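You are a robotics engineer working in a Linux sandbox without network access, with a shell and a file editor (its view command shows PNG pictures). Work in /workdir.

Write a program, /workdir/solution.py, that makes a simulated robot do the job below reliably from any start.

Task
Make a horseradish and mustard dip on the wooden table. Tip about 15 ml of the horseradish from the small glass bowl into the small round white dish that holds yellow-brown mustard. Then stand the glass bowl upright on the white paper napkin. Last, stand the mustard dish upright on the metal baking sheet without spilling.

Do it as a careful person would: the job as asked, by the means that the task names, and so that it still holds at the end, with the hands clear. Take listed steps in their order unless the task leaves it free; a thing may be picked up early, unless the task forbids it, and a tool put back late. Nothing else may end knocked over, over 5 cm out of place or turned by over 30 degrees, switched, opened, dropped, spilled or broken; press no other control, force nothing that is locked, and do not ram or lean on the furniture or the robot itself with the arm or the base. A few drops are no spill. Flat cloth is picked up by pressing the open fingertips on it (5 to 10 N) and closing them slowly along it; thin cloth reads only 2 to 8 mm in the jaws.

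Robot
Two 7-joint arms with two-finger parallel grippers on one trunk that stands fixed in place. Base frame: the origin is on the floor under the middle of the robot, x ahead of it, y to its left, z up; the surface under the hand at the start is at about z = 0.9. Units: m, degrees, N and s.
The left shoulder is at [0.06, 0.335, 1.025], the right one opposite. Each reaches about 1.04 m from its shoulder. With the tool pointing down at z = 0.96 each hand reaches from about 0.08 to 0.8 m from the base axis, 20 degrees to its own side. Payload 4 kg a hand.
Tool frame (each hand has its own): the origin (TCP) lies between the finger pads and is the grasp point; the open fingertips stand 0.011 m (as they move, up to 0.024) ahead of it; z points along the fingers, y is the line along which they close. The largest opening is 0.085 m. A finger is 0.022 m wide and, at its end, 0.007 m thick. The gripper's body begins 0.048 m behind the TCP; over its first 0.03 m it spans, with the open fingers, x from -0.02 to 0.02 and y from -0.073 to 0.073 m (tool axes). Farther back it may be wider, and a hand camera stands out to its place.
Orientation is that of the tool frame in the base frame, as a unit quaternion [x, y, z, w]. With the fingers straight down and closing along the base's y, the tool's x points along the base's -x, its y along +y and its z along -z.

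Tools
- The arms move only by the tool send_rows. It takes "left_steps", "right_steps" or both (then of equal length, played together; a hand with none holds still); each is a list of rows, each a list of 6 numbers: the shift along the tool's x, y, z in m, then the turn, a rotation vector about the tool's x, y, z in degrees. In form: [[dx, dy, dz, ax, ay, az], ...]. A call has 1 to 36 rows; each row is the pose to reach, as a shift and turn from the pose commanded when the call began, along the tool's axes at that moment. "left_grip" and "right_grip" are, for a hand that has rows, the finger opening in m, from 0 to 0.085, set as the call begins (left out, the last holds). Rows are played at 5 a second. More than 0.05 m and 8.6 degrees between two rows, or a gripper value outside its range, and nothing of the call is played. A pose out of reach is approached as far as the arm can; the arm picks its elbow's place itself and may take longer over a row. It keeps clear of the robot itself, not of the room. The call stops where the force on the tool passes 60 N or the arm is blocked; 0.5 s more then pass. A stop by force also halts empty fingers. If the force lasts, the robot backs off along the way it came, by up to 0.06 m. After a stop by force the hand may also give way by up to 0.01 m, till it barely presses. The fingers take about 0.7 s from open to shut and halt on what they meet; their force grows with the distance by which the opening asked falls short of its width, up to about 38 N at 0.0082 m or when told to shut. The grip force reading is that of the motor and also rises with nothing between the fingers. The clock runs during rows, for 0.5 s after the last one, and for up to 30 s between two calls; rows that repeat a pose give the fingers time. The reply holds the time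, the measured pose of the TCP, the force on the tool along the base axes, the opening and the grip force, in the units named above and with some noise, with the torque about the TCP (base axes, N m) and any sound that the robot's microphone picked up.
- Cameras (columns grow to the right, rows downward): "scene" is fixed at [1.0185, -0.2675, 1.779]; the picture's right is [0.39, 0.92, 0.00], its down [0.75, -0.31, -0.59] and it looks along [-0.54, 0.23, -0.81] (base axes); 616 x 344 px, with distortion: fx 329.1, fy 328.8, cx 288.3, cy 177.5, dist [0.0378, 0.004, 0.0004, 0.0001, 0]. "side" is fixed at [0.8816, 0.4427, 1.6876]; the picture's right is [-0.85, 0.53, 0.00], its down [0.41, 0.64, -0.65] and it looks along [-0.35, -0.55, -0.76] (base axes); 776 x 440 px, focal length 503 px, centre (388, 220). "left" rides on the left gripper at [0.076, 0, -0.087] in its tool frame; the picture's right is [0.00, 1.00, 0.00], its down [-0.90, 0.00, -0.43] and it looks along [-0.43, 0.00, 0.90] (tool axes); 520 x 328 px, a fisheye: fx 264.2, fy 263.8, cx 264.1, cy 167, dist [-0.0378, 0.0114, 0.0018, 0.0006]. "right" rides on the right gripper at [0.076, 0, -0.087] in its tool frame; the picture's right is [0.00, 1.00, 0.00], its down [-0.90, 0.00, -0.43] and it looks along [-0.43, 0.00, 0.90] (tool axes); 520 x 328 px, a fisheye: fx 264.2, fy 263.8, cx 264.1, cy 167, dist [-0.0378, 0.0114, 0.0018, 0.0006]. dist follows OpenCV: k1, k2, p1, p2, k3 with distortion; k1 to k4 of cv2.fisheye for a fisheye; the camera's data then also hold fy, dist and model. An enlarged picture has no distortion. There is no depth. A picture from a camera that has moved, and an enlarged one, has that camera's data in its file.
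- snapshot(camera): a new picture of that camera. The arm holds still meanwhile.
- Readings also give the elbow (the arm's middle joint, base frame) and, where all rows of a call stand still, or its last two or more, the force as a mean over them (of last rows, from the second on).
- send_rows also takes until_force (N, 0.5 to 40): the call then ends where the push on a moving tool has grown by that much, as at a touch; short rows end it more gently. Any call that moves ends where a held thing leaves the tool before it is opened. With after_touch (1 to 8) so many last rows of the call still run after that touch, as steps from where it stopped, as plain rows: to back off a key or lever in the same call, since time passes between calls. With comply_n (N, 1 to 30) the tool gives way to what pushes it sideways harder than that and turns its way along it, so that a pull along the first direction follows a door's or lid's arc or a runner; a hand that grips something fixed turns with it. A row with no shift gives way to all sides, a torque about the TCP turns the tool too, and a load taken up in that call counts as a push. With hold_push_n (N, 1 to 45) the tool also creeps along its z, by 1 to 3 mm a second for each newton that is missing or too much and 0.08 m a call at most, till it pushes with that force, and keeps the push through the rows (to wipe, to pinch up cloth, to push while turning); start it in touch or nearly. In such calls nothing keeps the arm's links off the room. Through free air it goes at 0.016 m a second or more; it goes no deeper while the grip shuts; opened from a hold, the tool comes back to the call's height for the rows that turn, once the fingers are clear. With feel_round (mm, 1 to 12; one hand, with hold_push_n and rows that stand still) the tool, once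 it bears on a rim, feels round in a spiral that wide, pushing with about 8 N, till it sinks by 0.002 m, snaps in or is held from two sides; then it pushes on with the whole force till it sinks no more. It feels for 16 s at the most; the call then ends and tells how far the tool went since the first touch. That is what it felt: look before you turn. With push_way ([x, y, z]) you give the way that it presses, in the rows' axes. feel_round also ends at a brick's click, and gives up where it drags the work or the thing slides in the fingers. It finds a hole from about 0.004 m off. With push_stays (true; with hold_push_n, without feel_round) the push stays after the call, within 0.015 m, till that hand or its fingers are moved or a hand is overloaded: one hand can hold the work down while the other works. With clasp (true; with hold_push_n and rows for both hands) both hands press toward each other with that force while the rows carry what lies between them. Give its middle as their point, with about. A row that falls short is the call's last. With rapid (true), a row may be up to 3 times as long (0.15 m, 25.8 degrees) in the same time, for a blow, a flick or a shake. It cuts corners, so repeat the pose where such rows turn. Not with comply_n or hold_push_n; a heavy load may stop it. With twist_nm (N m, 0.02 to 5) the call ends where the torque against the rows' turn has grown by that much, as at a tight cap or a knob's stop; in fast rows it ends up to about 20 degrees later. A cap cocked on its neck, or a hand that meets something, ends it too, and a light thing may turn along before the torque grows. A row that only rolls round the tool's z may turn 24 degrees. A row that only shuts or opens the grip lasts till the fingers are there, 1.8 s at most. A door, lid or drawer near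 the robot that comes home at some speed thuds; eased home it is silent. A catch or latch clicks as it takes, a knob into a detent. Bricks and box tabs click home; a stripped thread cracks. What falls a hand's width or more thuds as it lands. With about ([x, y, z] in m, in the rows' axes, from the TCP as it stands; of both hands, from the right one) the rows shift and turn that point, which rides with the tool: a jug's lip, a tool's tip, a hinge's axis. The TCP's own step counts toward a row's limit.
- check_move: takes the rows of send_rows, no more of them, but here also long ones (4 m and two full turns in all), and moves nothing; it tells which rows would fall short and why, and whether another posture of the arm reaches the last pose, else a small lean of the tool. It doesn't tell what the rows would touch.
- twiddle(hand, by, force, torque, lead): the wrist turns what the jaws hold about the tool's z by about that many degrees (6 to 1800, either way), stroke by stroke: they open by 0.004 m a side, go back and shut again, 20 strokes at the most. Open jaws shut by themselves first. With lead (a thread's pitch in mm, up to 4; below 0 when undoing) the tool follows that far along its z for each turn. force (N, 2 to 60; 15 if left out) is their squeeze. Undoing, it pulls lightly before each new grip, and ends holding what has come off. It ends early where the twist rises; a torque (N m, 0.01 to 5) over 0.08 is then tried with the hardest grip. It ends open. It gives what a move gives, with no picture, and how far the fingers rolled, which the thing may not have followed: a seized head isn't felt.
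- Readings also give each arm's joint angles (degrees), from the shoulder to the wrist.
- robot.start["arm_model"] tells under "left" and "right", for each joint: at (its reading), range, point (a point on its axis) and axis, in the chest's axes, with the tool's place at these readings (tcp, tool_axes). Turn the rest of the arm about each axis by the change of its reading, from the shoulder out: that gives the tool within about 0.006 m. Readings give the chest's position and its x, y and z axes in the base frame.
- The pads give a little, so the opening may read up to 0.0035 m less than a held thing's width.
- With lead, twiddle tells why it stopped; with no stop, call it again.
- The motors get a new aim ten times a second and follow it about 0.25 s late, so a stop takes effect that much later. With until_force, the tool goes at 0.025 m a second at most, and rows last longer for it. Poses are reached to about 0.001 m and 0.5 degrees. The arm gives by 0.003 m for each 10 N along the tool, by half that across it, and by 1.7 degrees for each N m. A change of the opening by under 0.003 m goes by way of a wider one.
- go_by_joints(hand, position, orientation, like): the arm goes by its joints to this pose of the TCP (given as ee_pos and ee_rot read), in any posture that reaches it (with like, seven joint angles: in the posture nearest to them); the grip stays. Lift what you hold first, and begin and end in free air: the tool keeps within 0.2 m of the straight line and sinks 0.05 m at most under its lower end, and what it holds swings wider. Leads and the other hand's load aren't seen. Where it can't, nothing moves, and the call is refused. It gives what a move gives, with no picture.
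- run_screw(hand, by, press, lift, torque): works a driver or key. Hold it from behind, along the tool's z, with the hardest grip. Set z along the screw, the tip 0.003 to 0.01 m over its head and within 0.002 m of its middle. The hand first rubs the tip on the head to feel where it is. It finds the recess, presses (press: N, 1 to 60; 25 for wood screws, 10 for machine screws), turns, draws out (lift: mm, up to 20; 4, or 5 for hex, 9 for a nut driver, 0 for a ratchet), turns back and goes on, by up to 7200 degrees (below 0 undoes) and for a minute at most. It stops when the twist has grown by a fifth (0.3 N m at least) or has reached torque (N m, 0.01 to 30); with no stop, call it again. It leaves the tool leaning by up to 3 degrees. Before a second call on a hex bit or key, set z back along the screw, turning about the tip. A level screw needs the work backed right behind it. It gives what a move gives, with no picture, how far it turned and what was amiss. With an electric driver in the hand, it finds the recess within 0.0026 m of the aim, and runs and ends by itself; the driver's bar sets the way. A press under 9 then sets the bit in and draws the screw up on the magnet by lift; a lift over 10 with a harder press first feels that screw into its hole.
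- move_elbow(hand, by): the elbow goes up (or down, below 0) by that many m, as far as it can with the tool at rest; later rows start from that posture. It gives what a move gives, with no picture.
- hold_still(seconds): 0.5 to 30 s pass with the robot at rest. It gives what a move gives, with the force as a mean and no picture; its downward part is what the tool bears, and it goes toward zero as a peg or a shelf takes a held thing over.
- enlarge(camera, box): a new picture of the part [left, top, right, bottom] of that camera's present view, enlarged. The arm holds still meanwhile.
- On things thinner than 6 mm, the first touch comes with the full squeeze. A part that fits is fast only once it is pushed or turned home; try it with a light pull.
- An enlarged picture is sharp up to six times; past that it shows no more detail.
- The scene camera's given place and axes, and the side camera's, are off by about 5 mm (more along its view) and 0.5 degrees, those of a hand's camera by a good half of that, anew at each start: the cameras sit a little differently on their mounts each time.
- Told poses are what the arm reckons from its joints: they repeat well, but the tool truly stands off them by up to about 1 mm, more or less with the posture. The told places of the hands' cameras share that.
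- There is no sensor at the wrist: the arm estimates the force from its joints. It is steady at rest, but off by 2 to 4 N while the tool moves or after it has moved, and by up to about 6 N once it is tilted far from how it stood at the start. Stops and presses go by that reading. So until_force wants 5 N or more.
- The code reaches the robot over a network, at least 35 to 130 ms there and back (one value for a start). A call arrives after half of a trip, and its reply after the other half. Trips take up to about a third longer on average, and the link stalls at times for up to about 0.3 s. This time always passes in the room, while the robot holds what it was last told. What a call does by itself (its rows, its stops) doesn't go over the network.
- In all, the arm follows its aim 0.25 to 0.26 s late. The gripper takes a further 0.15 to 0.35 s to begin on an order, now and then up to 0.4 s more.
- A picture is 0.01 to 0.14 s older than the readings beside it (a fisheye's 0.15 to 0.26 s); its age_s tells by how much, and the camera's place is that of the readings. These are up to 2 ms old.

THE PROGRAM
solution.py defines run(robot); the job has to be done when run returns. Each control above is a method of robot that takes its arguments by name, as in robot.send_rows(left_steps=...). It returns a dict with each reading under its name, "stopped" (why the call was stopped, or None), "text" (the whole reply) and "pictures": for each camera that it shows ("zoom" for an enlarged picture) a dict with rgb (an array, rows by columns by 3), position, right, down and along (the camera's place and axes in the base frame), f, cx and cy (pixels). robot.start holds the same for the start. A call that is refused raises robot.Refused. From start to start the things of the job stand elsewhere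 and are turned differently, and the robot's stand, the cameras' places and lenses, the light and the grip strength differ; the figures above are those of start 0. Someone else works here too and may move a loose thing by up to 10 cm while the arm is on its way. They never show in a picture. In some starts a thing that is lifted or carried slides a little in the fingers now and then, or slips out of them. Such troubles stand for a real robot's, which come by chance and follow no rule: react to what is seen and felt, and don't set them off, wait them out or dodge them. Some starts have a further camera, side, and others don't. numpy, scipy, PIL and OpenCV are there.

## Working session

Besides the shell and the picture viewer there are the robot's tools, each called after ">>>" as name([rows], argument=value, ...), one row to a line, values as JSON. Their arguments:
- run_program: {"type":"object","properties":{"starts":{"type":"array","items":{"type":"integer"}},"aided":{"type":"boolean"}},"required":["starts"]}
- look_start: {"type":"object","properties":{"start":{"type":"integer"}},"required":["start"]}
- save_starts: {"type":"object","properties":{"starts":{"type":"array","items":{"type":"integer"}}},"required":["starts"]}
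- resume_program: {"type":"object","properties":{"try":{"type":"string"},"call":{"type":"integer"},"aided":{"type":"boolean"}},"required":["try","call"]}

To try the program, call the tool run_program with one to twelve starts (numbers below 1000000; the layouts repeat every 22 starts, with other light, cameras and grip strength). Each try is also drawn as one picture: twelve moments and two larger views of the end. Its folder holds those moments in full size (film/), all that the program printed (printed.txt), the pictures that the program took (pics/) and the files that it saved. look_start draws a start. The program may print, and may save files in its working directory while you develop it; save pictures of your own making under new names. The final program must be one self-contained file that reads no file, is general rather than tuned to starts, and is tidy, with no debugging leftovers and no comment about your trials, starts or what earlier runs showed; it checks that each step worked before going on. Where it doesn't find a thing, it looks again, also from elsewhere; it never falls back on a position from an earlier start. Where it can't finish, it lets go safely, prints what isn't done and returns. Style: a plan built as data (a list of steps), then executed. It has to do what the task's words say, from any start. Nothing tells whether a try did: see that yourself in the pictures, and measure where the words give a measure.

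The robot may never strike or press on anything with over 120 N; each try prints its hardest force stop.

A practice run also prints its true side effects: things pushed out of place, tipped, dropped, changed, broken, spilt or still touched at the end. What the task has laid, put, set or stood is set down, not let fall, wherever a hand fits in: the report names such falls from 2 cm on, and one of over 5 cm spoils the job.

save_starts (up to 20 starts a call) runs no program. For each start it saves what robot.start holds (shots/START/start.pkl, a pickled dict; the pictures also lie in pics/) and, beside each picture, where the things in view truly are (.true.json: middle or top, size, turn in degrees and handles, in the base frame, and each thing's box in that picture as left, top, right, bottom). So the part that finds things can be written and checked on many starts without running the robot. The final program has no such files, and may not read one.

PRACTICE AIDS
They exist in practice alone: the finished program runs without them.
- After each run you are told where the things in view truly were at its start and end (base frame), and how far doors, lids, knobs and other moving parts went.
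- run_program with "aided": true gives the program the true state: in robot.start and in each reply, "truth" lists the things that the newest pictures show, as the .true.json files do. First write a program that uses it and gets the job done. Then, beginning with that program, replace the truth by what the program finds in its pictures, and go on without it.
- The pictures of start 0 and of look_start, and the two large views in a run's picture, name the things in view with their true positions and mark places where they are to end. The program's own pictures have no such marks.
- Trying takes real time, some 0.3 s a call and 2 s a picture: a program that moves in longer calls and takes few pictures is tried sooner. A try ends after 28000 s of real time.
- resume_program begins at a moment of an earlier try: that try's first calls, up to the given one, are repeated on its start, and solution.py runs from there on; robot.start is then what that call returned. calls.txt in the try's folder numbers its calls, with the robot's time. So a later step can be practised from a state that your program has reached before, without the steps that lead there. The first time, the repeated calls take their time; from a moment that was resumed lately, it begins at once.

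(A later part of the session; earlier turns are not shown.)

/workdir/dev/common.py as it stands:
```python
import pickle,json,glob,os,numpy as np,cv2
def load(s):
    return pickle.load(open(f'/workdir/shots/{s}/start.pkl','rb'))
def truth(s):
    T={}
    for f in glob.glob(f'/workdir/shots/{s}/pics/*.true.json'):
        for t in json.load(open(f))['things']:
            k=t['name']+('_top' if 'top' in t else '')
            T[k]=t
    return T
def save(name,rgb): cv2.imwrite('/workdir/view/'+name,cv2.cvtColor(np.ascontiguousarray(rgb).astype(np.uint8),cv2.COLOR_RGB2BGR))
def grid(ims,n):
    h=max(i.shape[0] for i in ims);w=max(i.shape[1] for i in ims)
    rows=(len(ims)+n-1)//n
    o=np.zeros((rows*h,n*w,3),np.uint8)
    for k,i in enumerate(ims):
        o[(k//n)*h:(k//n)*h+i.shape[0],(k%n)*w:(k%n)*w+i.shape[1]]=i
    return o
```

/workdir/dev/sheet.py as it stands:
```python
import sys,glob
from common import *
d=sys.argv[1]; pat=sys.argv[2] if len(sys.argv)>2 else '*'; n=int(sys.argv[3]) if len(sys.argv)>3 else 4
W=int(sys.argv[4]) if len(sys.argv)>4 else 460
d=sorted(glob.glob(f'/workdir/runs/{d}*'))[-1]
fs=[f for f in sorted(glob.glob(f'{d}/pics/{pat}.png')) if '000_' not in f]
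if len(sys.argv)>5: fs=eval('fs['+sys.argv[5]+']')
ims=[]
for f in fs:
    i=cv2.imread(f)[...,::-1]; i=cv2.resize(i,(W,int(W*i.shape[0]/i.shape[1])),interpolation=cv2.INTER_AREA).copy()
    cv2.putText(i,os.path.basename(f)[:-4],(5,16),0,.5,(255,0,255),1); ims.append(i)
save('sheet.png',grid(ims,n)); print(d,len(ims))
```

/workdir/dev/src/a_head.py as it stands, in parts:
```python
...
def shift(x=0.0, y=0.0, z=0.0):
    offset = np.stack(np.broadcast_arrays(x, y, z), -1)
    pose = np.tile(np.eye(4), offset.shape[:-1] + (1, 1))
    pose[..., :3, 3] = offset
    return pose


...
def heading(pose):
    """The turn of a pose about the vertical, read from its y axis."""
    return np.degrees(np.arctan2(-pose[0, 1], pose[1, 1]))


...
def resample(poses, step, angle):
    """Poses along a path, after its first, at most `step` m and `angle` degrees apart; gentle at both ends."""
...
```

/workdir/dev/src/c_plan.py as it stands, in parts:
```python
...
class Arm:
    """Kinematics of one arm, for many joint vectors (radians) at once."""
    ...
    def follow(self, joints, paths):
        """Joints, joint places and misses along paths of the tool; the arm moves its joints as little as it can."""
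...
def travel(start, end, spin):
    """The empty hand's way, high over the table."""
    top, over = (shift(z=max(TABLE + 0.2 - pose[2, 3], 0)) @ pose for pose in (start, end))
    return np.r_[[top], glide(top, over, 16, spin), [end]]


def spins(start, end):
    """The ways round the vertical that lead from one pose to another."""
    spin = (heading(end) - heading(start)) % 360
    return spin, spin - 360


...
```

View /workdir/runs/012_start22/film.png

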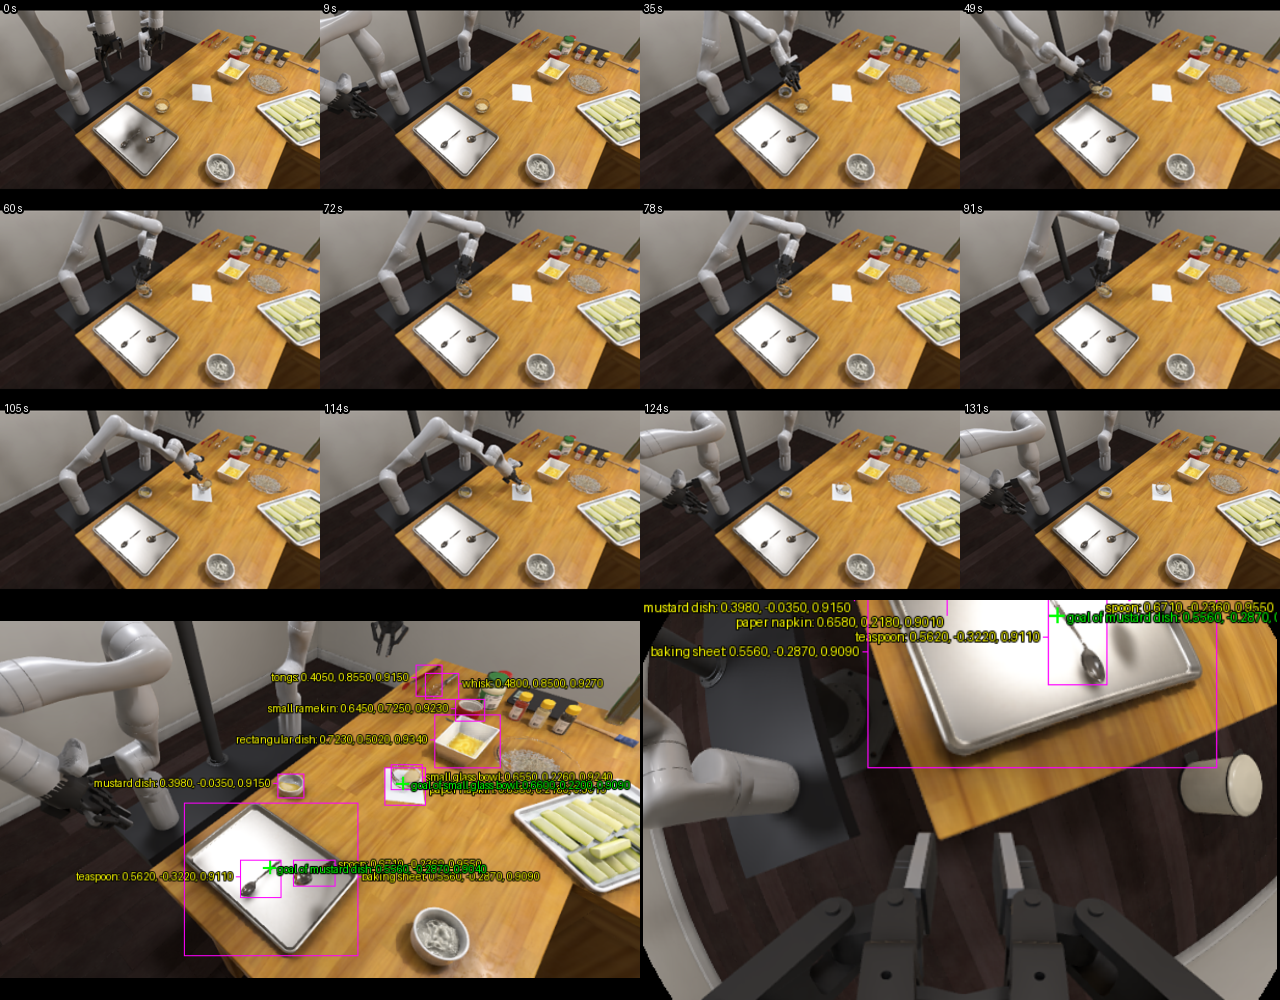

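```bash
cd /workdir/dev; head -12 ../runs/012_start22/printed.txt; tail -22 ../runs/012_start22/calls.txt; python sheet.py 012 '*' 6 320
```

```text
  t4 park left[-18.6, 13.9, 47.2, 82.3, -28.1, 105.7, 133.2] (0.0s)
  t9 park right[-16.9, 14.4, 49.7, 82.3, -28.6, 106.2, 133.7] (0.0s)
  t9 sight bowl x8 xy [ 0.556 -0.06 ] yaw 0 score 1.08 err [2. 0.] (1.0s)
  t9 sight dish x8 xy [ 0.396 -0.036] yaw 0 score 1.00 err [-2. -1.] (0.4s)
  t9 sight napkin x8 xy [0.656 0.224] yaw 120 score 0.93 err [-2.  6.] (4.8s)
  t9 sight sheet x8 xy [ 0.56  -0.284] yaw 0 score 0.90 err [4. 3.] (7.8s)
  t9 choose right side -1 way None cost [4.49, 2.43] (6.7s)
  t35 sight bowl x1 xy [ 0.556 -0.056] yaw 0 score 1.08 err [2. 4.] (0.1s)
  t35 measure bowl xy [ 0.5547 -0.0587] yaw 0 score 0.66 err [1. 1.] (0.2s)
   guarded False dz -0.0003 [1.1, 0.6, 3.8]
   [5] hold t41 w0.0061  true-believed [ 0. -1. -0.] tilt true 1 believed 0
      fit_held match 0.57 centre [-4.  -0.9 -3. ] rot [ 1.2 -3.3 -0.6]
63 91.1 s send_rows
64 93.8 s hold_still
65 93.9 s snapshot
66 99.1 s send_rows
67 99.3 s snapshot
68 105.2 s send_rows
69 105.3 s snapshot
70 106.2 s snapshot
71 106.4 s snapshot
72 106.5 s snapshot
73 110.8 s send_rows
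74 113.6 s send_rows
75 114.9 s send_rows
76 116.7 s send_rows
77 118.1 s send_rows
78 118.3 s snapshot
79 123.5 s send_rows
80 125.0 s send_rows
81 126.5 s send_rows
82 128.1 s send_rows
83 129.6 s send_rows
84 131.4 s send_rows
/workdir/runs/012_start22 38
```

View /workdir/view/sheet.png

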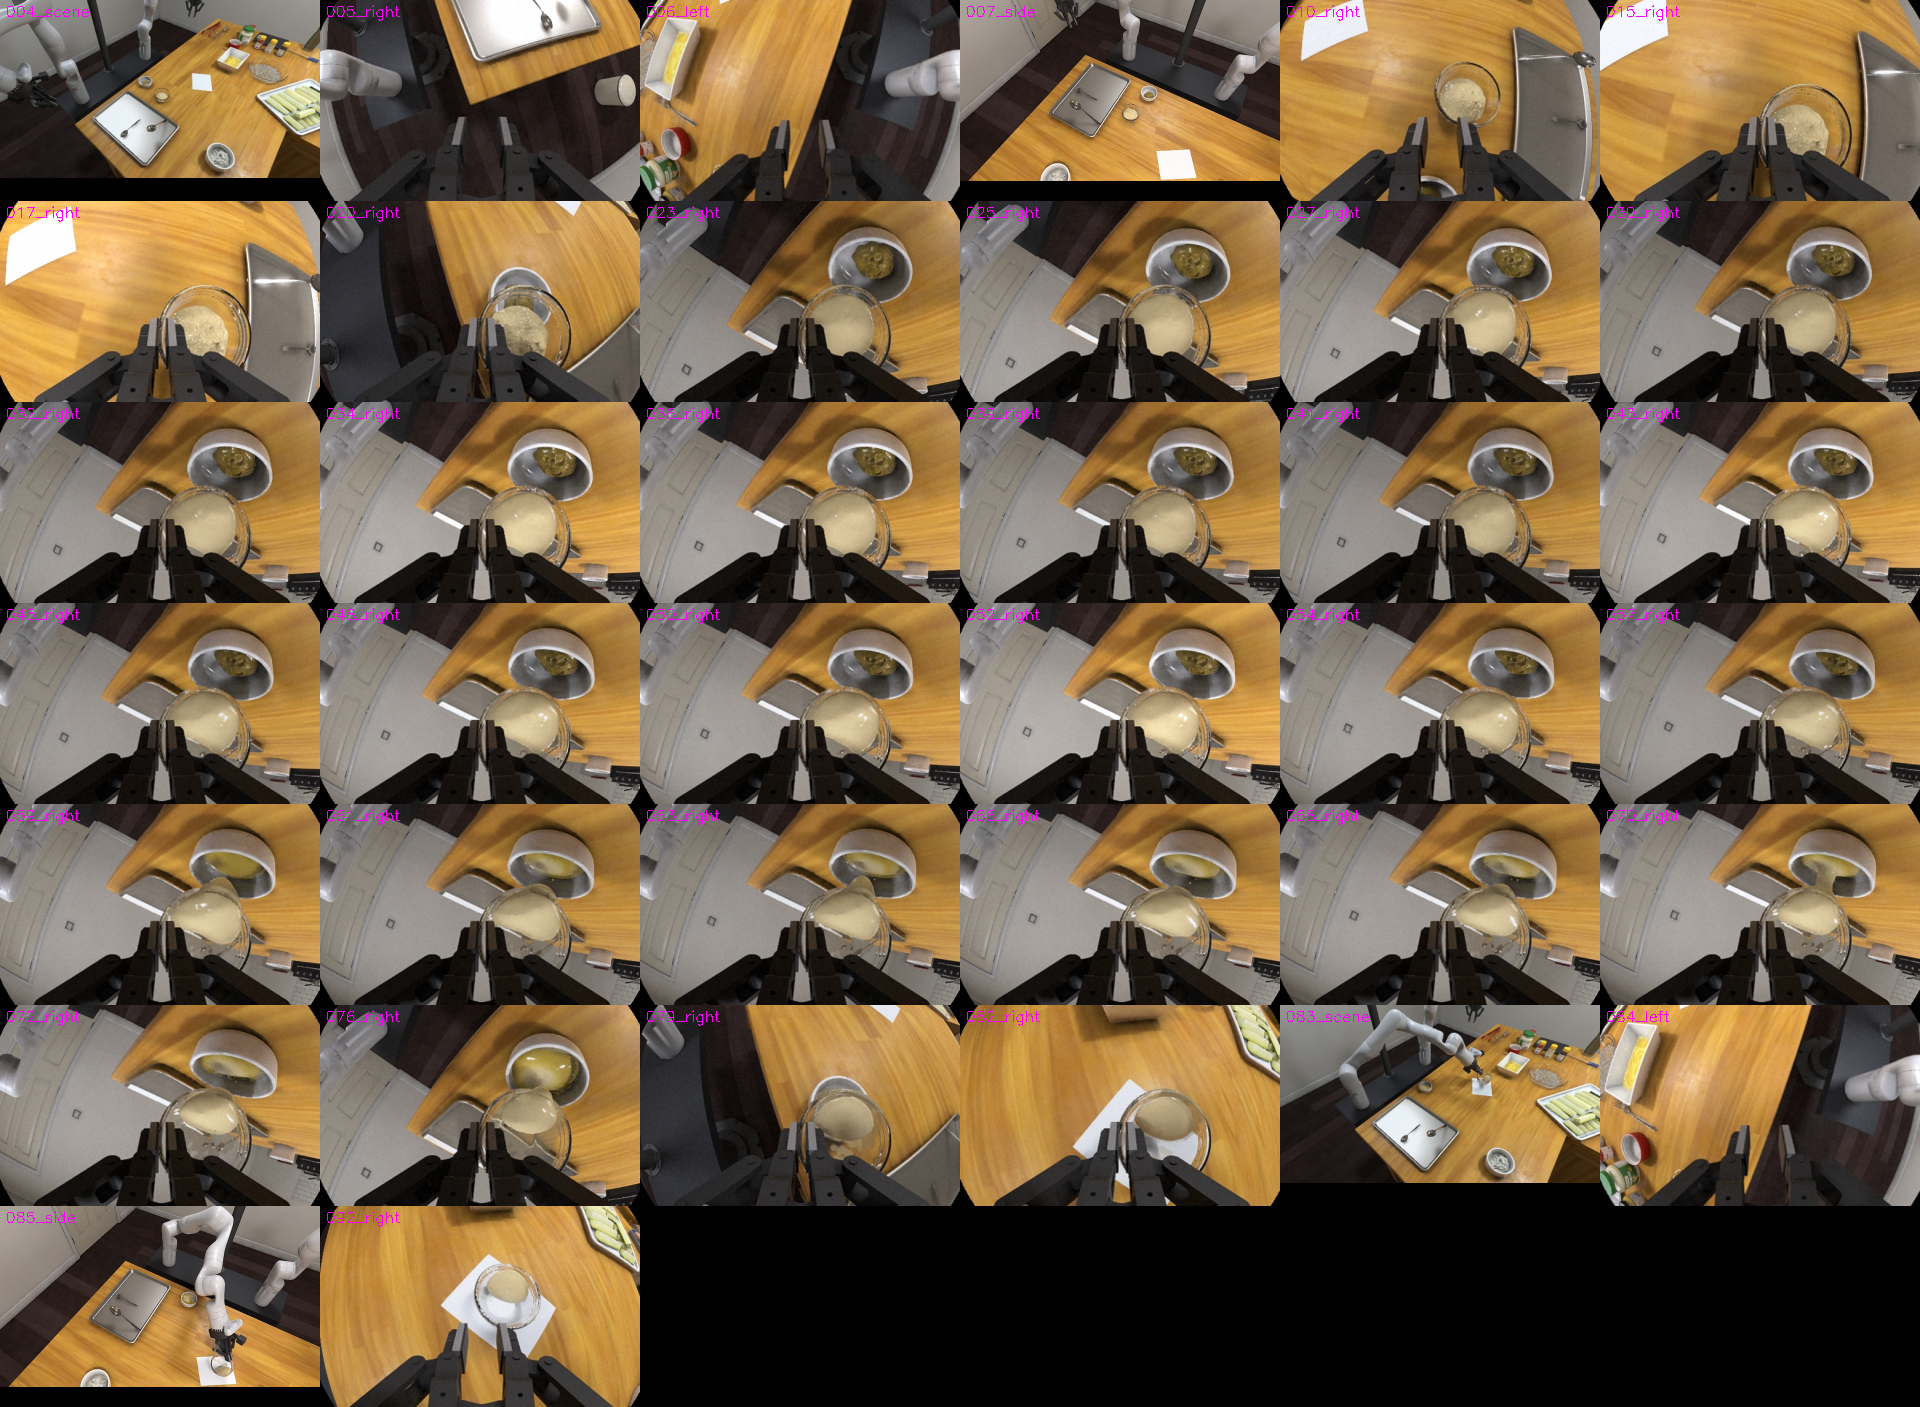

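```bash
cd /workdir/dev; cat > tj.py <<'E'
from common import *
exec(''.join(open(f'src/{n}.py').read() for n in ('a_head','b_vision','c_plan')))
np.set_printoptions(linewidth=200,suppress=True,precision=1)
L=pickle.load(open('../runs/012_start22/log.pkl','rb')); st=load(22); h='right'; arm=Arm(st,h)
def pose(st,h):
    p=shift(*st[h+'_ee_pos']); p[:3,:3]=Rotation.from_quat(st[h+'_ee_rot']).as_matrix(); return p
for i in (0,4,5,6,7,8,20,31,32,33,37): print(i,L[i]['who'][0],L[i]['read'][h+'_joint angles'],L[i]['read'][h+'_elbow'],heading(pose(L[i]['read'],h)).round())
a,b=L[0]['read'],L[4]['read']
for sp in spins(pose(a,h),pose(b,h)):
    path=travel(pose(a,h),pose(b,h),sp)
    for P in (path,resample(np.r_[[pose(a,h)],path],0.01,2)):
        tr,_,_=arm.follow(np.radians([a[h+'_joint angles']]),P[None]); print(sp,np.degrees(tr[0,-1]))
    print(np.degrees(tr[0,::8]))
E
python tj.py
```

```text
0 survey [-16.9, 14.4, 49.7, 82.3, -28.6, 106.2, 133.7] [0.1629, -0.369, 1.4311] -110.0
4 take [-79.4, -33.1, -107.6, 106.7, -9.7, 28.7, -20.3] [0.003, -0.1019, 1.374] -170.0
5 check_hold [-96.1, -38.9, -121.2, 104.3, -16.6, 20.4, -14.1] [0.074, -0.0609, 1.3489] -170.0
6 check_hold [-93.9, -36.2, -117.5, 101.2, -14.8, 26.3, -13.9] [0.062, -0.077, 1.361] -170.0
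7 check_hold [-119.8, 6.3, -146.9, 140.2, -62.7, 19.2, 103.5] [0.0239, -0.3578, 1.443] -110.0
8 check_hold [-106.6, -33.6, -146.9, 80.1, 8.9, 88.8, 86.5] [0.111, -0.099, 1.3731] -54.0
20 pour [-100.9, -45.2, -145.8, 71.2, 15.8, 99.2, 80.7] [0.1001, -0.031, 1.3189] -59.0
31 pour [-104.1, -35.0, -142.5, 79.3, 6.8, 89.0, 88.7] [0.1029, -0.0891, 1.3668] -54.0
32 check_hold [-108.1, 7.8, -138.4, 139.0, -54.7, 16.8, 93.9] [0.028, -0.3751, 1.4423] -110.0
33 check_hold [-120.0, -51.6, -130.9, 63.6, -71.4, 51.9, 72.0] [0.2131, -0.0339, 1.283] -110.0
37 set_down [-117.4, -44.0, -128.0, 75.4, -71.7, 52.6, 79.5] [0.1823, -0.06, 1.324] -110.0
299.75045780924825 [ 36.3  19.1 -24.1 107.4  61.7  50.  275.6]
299.75045780924825 [ 36.5  19.1 -23.9 107.4  61.6  49.9 275.7]
[[-16.9  14.6  49.4  82.3 -28.4 106.4 134.5]
 [-15.3  16.1  45.1  80.5 -26.3 109.3 144.4]
 [-12.9  17.6  40.7  78.6 -23.7 111.7 153.6]
 [ -9.8  19.1  36.   76.7 -20.6 113.6 162.1]
 [ -6.1  20.6  31.3  74.6 -17.2 115.2 170. ]
 [ -2.   22.1  26.5  72.5 -13.3 116.5 177.6]
 [  2.6  23.6  21.8  70.4  -9.1 117.5 185. ]
 [  7.4  25.2  17.   68.3  -4.4 118.3 192.4]
 [ 12.4  26.6  12.4  66.5   0.7 118.6 199.8]
 [ 17.5  27.8   7.9  65.2   6.3 118.4 207.3]
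 [ 22.6  28.6   3.6  64.5  12.1 117.6 215.1]
 [ 27.5  29.   -0.6  64.8  18.1 115.9 223.1]
 [ 31.9  28.9  -4.6  66.   24.1 113.2 231.1]
 [ 35.8  28.1  -8.4  68.5  29.8 109.3 239. ]
 [ 38.8  26.7 -12.1  72.1  35.1 104.3 246.9]
 [ 40.7  24.6 -15.7  76.7  40.   97.9 254.8]
 [ 41.2  22.  -19.1  82.   44.2  90.1 262.9]
 [ 40.1  19.  -22.3  87.6  47.6  80.7 271.7]
 [ 37.3  15.9 -25.   93.1  49.9  69.4 281.8]
 [ 33.7  14.1 -26.6  98.8  51.7  57.1 290. ]
 [ 36.5  19.1 -23.9 107.4  61.6  49.9 275.7]]
-60.249542190751754 [ 22.9  23.  -43.1 107.   68.2  57.1 -88.6]
-60.249542190751754 [ 24.2  22.5 -41.2 107.   67.5  56.3 -88.2]
[[-16.1  13.8  49.7  83.2 -28.6 105.5 132.7]
 [ -3.3   1.9  45.9  95.5 -27.5  91.7 111.5]
 [  3.8  -8.4  33.8 105.6 -25.2  75.4  87.6]
 [  6.  -13.6  17.2 112.6 -22.2  59.4  63.3]
 [  4.8 -13.5  -3.2 115.3 -14.3  45.4  34.4]
 [ -1.5  -7.8 -29.7 112.5   8.4  38.3  -7.2]
 [  7.1   7.1 -46.6 104.2  45.4  51.  -57.1]
 [ 21.4  18.4 -43.9 100.9  60.   60.2 -77.7]]
```

```bash
cd /workdir; ls; ls dev dev/src runs; cat dev/mk.sh; cat dev/src/a_head.py dev/src/b_vision.py
```

```text
__pycache__
dev
pics
runs
shots
solution.py
start0
view
dev:
col.py
common.py
kin.py
lay.py
lib0.py
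lib1.py
lib2.py
libx.py
mk.sh
sheet.py
src
t1.py
t2.py
t3.py
tj.py
tp.py
tp2.py
tv.py
tv2.py

dev/src:
a_head.py
b_vision.py
c_plan.py
d_job.py
x_dev.py

runs:
003_start0
004_start0
005_start0
006_start0
007_start0
008_start0
008_start22
008_start44
009_start22
011_start22
012_start22
#!/bin/bash
cd /workdir/dev/src; cat a_head.py b_vision.py c_plan.py d_job.py $@ > /workdir/solution.py; python -m py_compile /workdir/solution.py && echo built
"""Tip 15 ml of horseradish into the mustard dish, stand the glass bowl on the napkin and the dish on the sheet."""
import itertools
from collections import namedtuple
from functools import cached_property

import cv2
import numpy as np
from scipy import ndimage, sparse
from scipy.optimize import minimize
from scipy.sparse.csgraph import dijkstra
from scipy.spatial.transform import Rotation, Slerp

TABLE = 0.900
HANDS = ("left", "right")

# Outer radius of the rim, height, radius of the foot, outward slope of the wall in degrees, depth of the pinch.
Vessel = namedtuple("Vessel", "radius height foot slope depth")
VESSELS = {"bowl": Vessel(0.045, 0.046, 0.026, 10.0, 0.019), "dish": Vessel(0.042, 0.031, 0.036, 2.0, 0.016)}
# Length, width, and height of the surface on which a vessel stands.
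Flat = namedtuple("Flat", "length width floor")
FLATS = {"napkin": Flat(0.15, 0.12, 0.001), "sheet": Flat(0.39, 0.27, 0.004)}


class Failed(Exception):
    """An attempt at a step went wrong."""


# ---------------------------------------------------------------- poses: 4 x 4 matrices, or stacks of them

def shift(x=0.0, y=0.0, z=0.0):
    offset = np.stack(np.broadcast_arrays(x, y, z), -1)
    pose = np.tile(np.eye(4), offset.shape[:-1] + (1, 1))
    pose[..., :3, 3] = offset
    return pose


def turn(axis, degrees):
    i, j = {"x": (1, 2), "y": (2, 0), "z": (0, 1)}[axis]
    c, s = np.cos(np.radians(degrees)), np.sin(np.radians(degrees))
    pose = np.tile(np.eye(4), np.shape(degrees) + (1, 1))
    pose[..., i, i], pose[..., i, j], pose[..., j, i], pose[..., j, j] = c, -s, s, c
    return pose


def apply(pose, points):
    return np.asarray(points) @ np.swapaxes(pose[..., :3, :3], -1, -2) + pose[..., None, :3, 3]


def heading(pose):
    """The turn of a pose about the vertical, read from its y axis."""
    return np.degrees(np.arctan2(-pose[0, 1], pose[1, 1]))


def glide(start, end, count, spin=0.0):
    """Evenly spaced poses from start (left out) to end, going round the vertical by `spin` degrees."""
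    t = np.arange(1, count + 1) / count
    rest = Rotation.from_matrix((start.T @ turn("z", -spin) @ end)[:3, :3]).as_rotvec()
    poses = turn("z", spin * t)
    poses[:, :3, :3] = poses[:, :3, :3] @ start[:3, :3] @ Rotation.from_rotvec(np.outer(t, rest)).as_matrix()
    poses[:, :3, 3] = start[:3, 3] + np.outer(t, end[:3, 3] - start[:3, 3])
    return poses


def circle(radius, z=0.0, count=90):
    angle = np.linspace(0, 2 * np.pi, count, endpoint=False)
    return np.c_[radius * np.cos(angle), radius * np.sin(angle), np.full(count, z)]


def ramp(value, zero, one):
    return np.clip((value - zero) / (one - zero), 0.0, 1.0)


def resample(poses, step, angle):
    """Poses along a path, after its first, at most `step` m and `angle` degrees apart; gentle at both ends."""
    rotations = Rotation.from_matrix(poses[:, :3, :3])
    lengths = np.maximum(np.linalg.norm(np.diff(poses[:, :3, 3], axis=0), axis=1) / step,
                         np.degrees((rotations[:-1].inv() * rotations[1:]).magnitude()) / angle)
    along = np.r_[0, np.cumsum(lengths + 1e-6)]
    paces = np.r_[0.5, np.ones(int(along[-1])), 0.5]
    at = np.minimum(np.cumsum(paces) / paces.sum() * along[-1], along[-1])
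    result = shift(*(np.interp(at, along, poses[:, k, 3]) for k in range(3)))
    result[:, :3, :3] = Slerp(along, rotations)(at).as_matrix()
    return result


# ---------------------------------------------------------------- seeing

CELL = 0.004
PAD = 0.012
GRID = np.stack(np.meshgrid(np.arange(0.10, 1.05, CELL), np.arange(-0.70, 0.70, CELL), indexing="ij"), -1)
REACHABLE = (GRID[..., 0] > 0.2) & (GRID[..., 0] < 0.9) & (np.abs(GRID[..., 1]) < 0.58)

Sighting = namedtuple("Sighting", "xy yaw score")


def project(camera, points):
    """Pixel positions of points in the base frame; far outside the picture for points behind the camera."""
    offset = np.asarray(points, float) - camera["position"]
    x, y, z = (offset @ camera[axis] for axis in ("right", "down", "along"))
    behind = z < 0.01
    z = np.maximum(z, 0.01)
    k = camera.get("dist")
    if camera.get("model") == "fisheye":
        radius = np.hypot(x, y) + 1e-9
        t = np.arctan2(radius, z)
        scale = t * np.polyval([k[3], k[2], k[1], k[0], 1.0], t * t) / radius
        a, b = x * scale, y * scale
        behind |= t > 1.05
    else:
        a, b = x / z, y / z
        r2 = a * a + b * b
        behind |= r2 > 2.5
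        if k is not None:
            scale = np.polyval([k[4], k[1], k[0], 1.0], r2)
            a, b = (a * scale + 2 * k[2] * a * b + k[3] * (r2 + 2 * a * a),
                    b * scale + 2 * k[3] * a * b + k[2] * (r2 + 2 * b * b))
    pixels = np.stack([camera["cx"] + camera["f"] * a, camera["cy"] + camera.get("fy", camera["f"]) * b], -1)
    return np.where(behind[..., None], -1e3, pixels).astype(np.float32)


class View:
    """A picture, its colours measured against the wood of the table, and the parts that the robot hides."""

    def __init__(self, camera, hidden_by=()):
        self.camera = camera
        self.log = np.log(cv2.GaussianBlur(camera["rgb"].astype(np.float32), (0, 0), 0.6) + 4)
        red, green, blue = cv2.split(self.log)
        warmth = red - blue
        wood = (warmth > 0.8) & (green > 3.9)
        wood = wood if wood.sum() > 500 else warmth >= np.percentile(warmth, 90)
        self.pale = np.median(warmth[wood]) - warmth
        self.tint = red - green - np.median((red - green)[wood]) + 0.285 * self.pale
        self.light = green - np.median(green[wood])
        self.shown = (self.light > -1.0).astype(np.float32)
        for *centre, radius in hidden_by:
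            distance = np.linalg.norm(centre - camera["position"])
            if distance > 1.5 * radius:
                pixel = project(camera, centre).round().astype(int)
                cv2.circle(self.shown, tuple(map(int, pixel)), int(camera["f"] * radius / distance), 0, -1)

    @cached_property
    def edges(self):
        """Edge direction as cosine and sine of the doubled angle, shortened where the edge is faint."""
        dx, dy = (cv2.Sobel(self.log, -1, *order, scale=1 / 8) for order in ((1, 0), (0, 1)))
        xx, yy, xy = (cv2.GaussianBlur(product.mean(-1), (0, 0), 0.8) for product in (dx * dx, dy * dy, dx * dy))
        return np.dstack([xx - yy, 2 * xy]) / (xx + yy + 0.04 ** 2)[..., None]

    def sample(self, image, points):
        return cv2.remap(image, project(self.camera, points), None, cv2.INTER_LINEAR, borderValue=0)

    def from_above(self, image, height):
        """What is shown of an image, laid out on the grid at a height over the table."""
        return self.sample(image * self.shown, np.dstack([GRID, np.full(GRID.shape[:2], TABLE + height)]))

    def mean(self, image, height, kernels):
        """For each kernel: the mean of the image round each cell, and the share of the kernel that is shown."""
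        layers = np.dstack([self.from_above(image, height), self.from_above(np.float32(1), height)])
        for kernel in kernels:
            total, shown = cv2.split(cv2.filter2D(layers, -1, kernel / kernel.sum(), borderType=cv2.BORDER_CONSTANT))
            yield total / np.maximum(shown, 0.02), shown

    def surround(self, image, height, kernel):
        """The image round each cell: the second highest of eight sectors of the kernel."""
        x, y = np.indices(kernel.shape) - kernel.shape[0] // 2
        sector = np.floor(np.arctan2(y, x) / (np.pi / 4) + 0.5) % 8
        means = self.mean(image, height, [kernel * (sector == k) for k in range(8)])
        return np.sort([np.where(shown > 0.3, mean, 0.0) for mean, shown in means], axis=0)[-2]


def kernel_axes(reach):
    count = int(reach / CELL) + 1
    return np.mgrid[-count:count + 1, -count:count + 1] * CELL


def band(distance, inner, outer):
    return (ramp(distance - outer, CELL / 2, -CELL / 2) * ramp(distance - inner, -CELL / 2, CELL / 2)).astype(np.float32)


def ring(inner, outer):
    return band(np.hypot(*kernel_axes(outer)), inner, outer)


def frame(flat, yaw, inner, outer):
    """The band from `inner` to `outer` outside the edge of a turned rectangle."""
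    x, y = kernel_axes(np.hypot(flat.length, flat.width) / 2 + 2 * max(outer, 0))
    c, s = np.cos(np.radians(yaw)), np.sin(np.radians(yaw))
    return band(np.maximum(np.abs(c * x + s * y) - flat.length / 2, np.abs(c * y - s * x) - flat.width / 2), inner, outer)


def bowl_scores(view):
    """A cream lump that is paler and brighter than all round it."""
    cream = ramp(view.pale, 0.3, 0.45) * ramp(view.pale, 1.0, 0.85) * ramp(view.light, -0.2, 0.0)
    (share, shown), = view.mean(cream, 0.018, [ring(-1, 0.024)])
    (lump, _), = view.mean(view.pale + view.light, 0.018, [ring(-1, 0.024)])
    contrast = lump - view.surround(view.pale + view.light, 0.018, ring(0.036, 0.05))
    yield 0.0, ramp(share, 0.6, 0.95) * ramp(shown, 0.4, 0.8) * (ramp(contrast, 0.1, 0.5) + 0.1 * contrast.clip(0))


def dish_scores(view):
    """A white rim with something yellow inside and little white outside."""
    white = ramp(view.pale, 0.55, 0.8)
    (rim, shown), = view.mean(white, 0.031, [ring(0.033, 0.040)])
    (filling, _), = view.mean(ramp(view.pale, 0.75, 0.5), 0.016, [ring(-1, 0.016)])
    (outside, _), = view.mean(white, 0.022, [ring(0.052, 0.066)])
    yield 0.0, ramp(rim, 0.5, 1.0) * ramp(shown, 0.4, 0.8) * ramp(filling, 0.1, 0.6) * ramp(outside, 0.7, 0.25)


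def flat_scores(view, flat, image, height, yaws):
    """A rectangle of a known size that is filled by the image, with none of it outside."""
    for yaw in yaws:
        kernels = frame(flat, yaw, -1, -0.004), frame(flat, yaw, -0.02, -0.004), frame(flat, yaw, 0.004, 0.02)
        (inside, shown), (border, _), (outside, around) = view.mean(image, height, kernels)
        yield yaw, (ramp(inside, 0.7, 0.95) * ramp(border - outside, 0.3, 1.0)
                    * ramp(shown, 0.2, 0.5) * (0.8 + 0.2 * shown) * ramp(around, 0.2, 0.5))


def napkin_scores(view):
    white = ramp(view.pale, 0.65, 0.85) * ramp(view.light, -0.25, 0.0)
    return flat_scores(view, FLATS["napkin"], white, 0.0, range(0, 180, 10))


def sheet_scores(view):
    return flat_scores(view, FLATS["sheet"], ramp(view.pale, 0.5, 0.7), 0.016, range(-90, 90, 5))


SCORERS = {"bowl": bowl_scores, "dish": dish_scores, "napkin": napkin_scores, "sheet": sheet_scores}


def spot(views, name, allowed=REACHABLE):
    """The place of a thing on which the pictures agree best, as the clearest of them shows it."""
    maps = []
    for view in views:
        yaws, scores = zip(*SCORERS[name](view))
        maps.append((np.max(scores, axis=0) * allowed, np.array(yaws)[np.argmax(scores, axis=0)], view))
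    slack = np.ones((9, 9), np.uint8)
    votes = sum(cv2.dilate(scores ** 2, slack) for scores, *_ in maps)
    agreed = cv2.dilate((votes == votes.max()).astype(np.uint8), slack)
    scores, yaws, _ = max(maps, key=lambda found: (found[0] * agreed).max() - 0.3 * found[2].camera["position"][2])
    cell = np.unravel_index((scores * agreed).argmax(), scores.shape)
    return Sighting(GRID[cell], float(yaws[cell]), float(scores[cell]))


def rim_match(view, vessel, poses):
    """How well the picture's edges follow the vessel's rim, and end at it, for each of the poses."""
    def along(radius):
        pixels = project(view.camera, apply(poses, circle(radius)))
        x, y = np.moveaxis(np.roll(pixels, 1, axis=1) - np.roll(pixels, -1, axis=1), -1, 0)
        cos, sin = cv2.split(cv2.remap(view.edges, pixels, None, cv2.INTER_LINEAR, borderValue=0))
        return ((cos * (y * y - x * x) - sin * 2 * x * y) / (x * x + y * y + 1e-6)).mean(1)
    return along(vessel.radius - 0.001) - 0.5 * along(vessel.radius + 0.003)


def best_fit(score, axes):
    """The parameters with the highest score: searched over the given values, then refined."""
    trials = np.stack(np.meshgrid(*axes), -1).reshape(-1, len(axes))
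    first = trials[score(trials).argmax()]
    simplex = np.r_[[first], first + np.diag([axis[1] - axis[0] for axis in axes]) / 2]
    result = minimize(lambda trial: -score(trial[None])[0], first, method="Nelder-Mead",
                      options={"initial_simplex": simplex, "maxfev": 80})
    return result.x, -result.fun


def fit_standing(view, vessel, xy, reach, floor=0.0):
    """The place near xy where the picture shows the vessel's rim level and at its full height."""
    steps = np.arange(-reach, reach + 1e-6, 0.0015)
    offset, match = best_fit(lambda trials: rim_match(view, vessel, standing(vessel, xy + trials, 0, floor)), (steps, steps))
    return Sighting(xy + offset, 0.0, match)


def fit_held(view, vessel, tool, grasp):
    """The tool's pose in the frame of the held vessel, which may have slid or swivelled between the pads."""
    def slid(trials):
        x, z, angle = trials.T
        return shift(x, 0, z + PAD) @ turn("y", angle) @ shift(z=-PAD) @ np.linalg.inv(grasp)

    def score(trials):
        return rim_match(view, vessel, tool @ slid(trials)) - 0.02 * np.linalg.norm(trials / [0.01, 0.01, 10], axis=1)

    steps = np.linspace(-0.012, 0.012, 13)
    change, match = best_fit(score, (steps, steps, np.linspace(-24, 24, 13)))
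    return np.linalg.inv(slid(change[None])[0]), match
```

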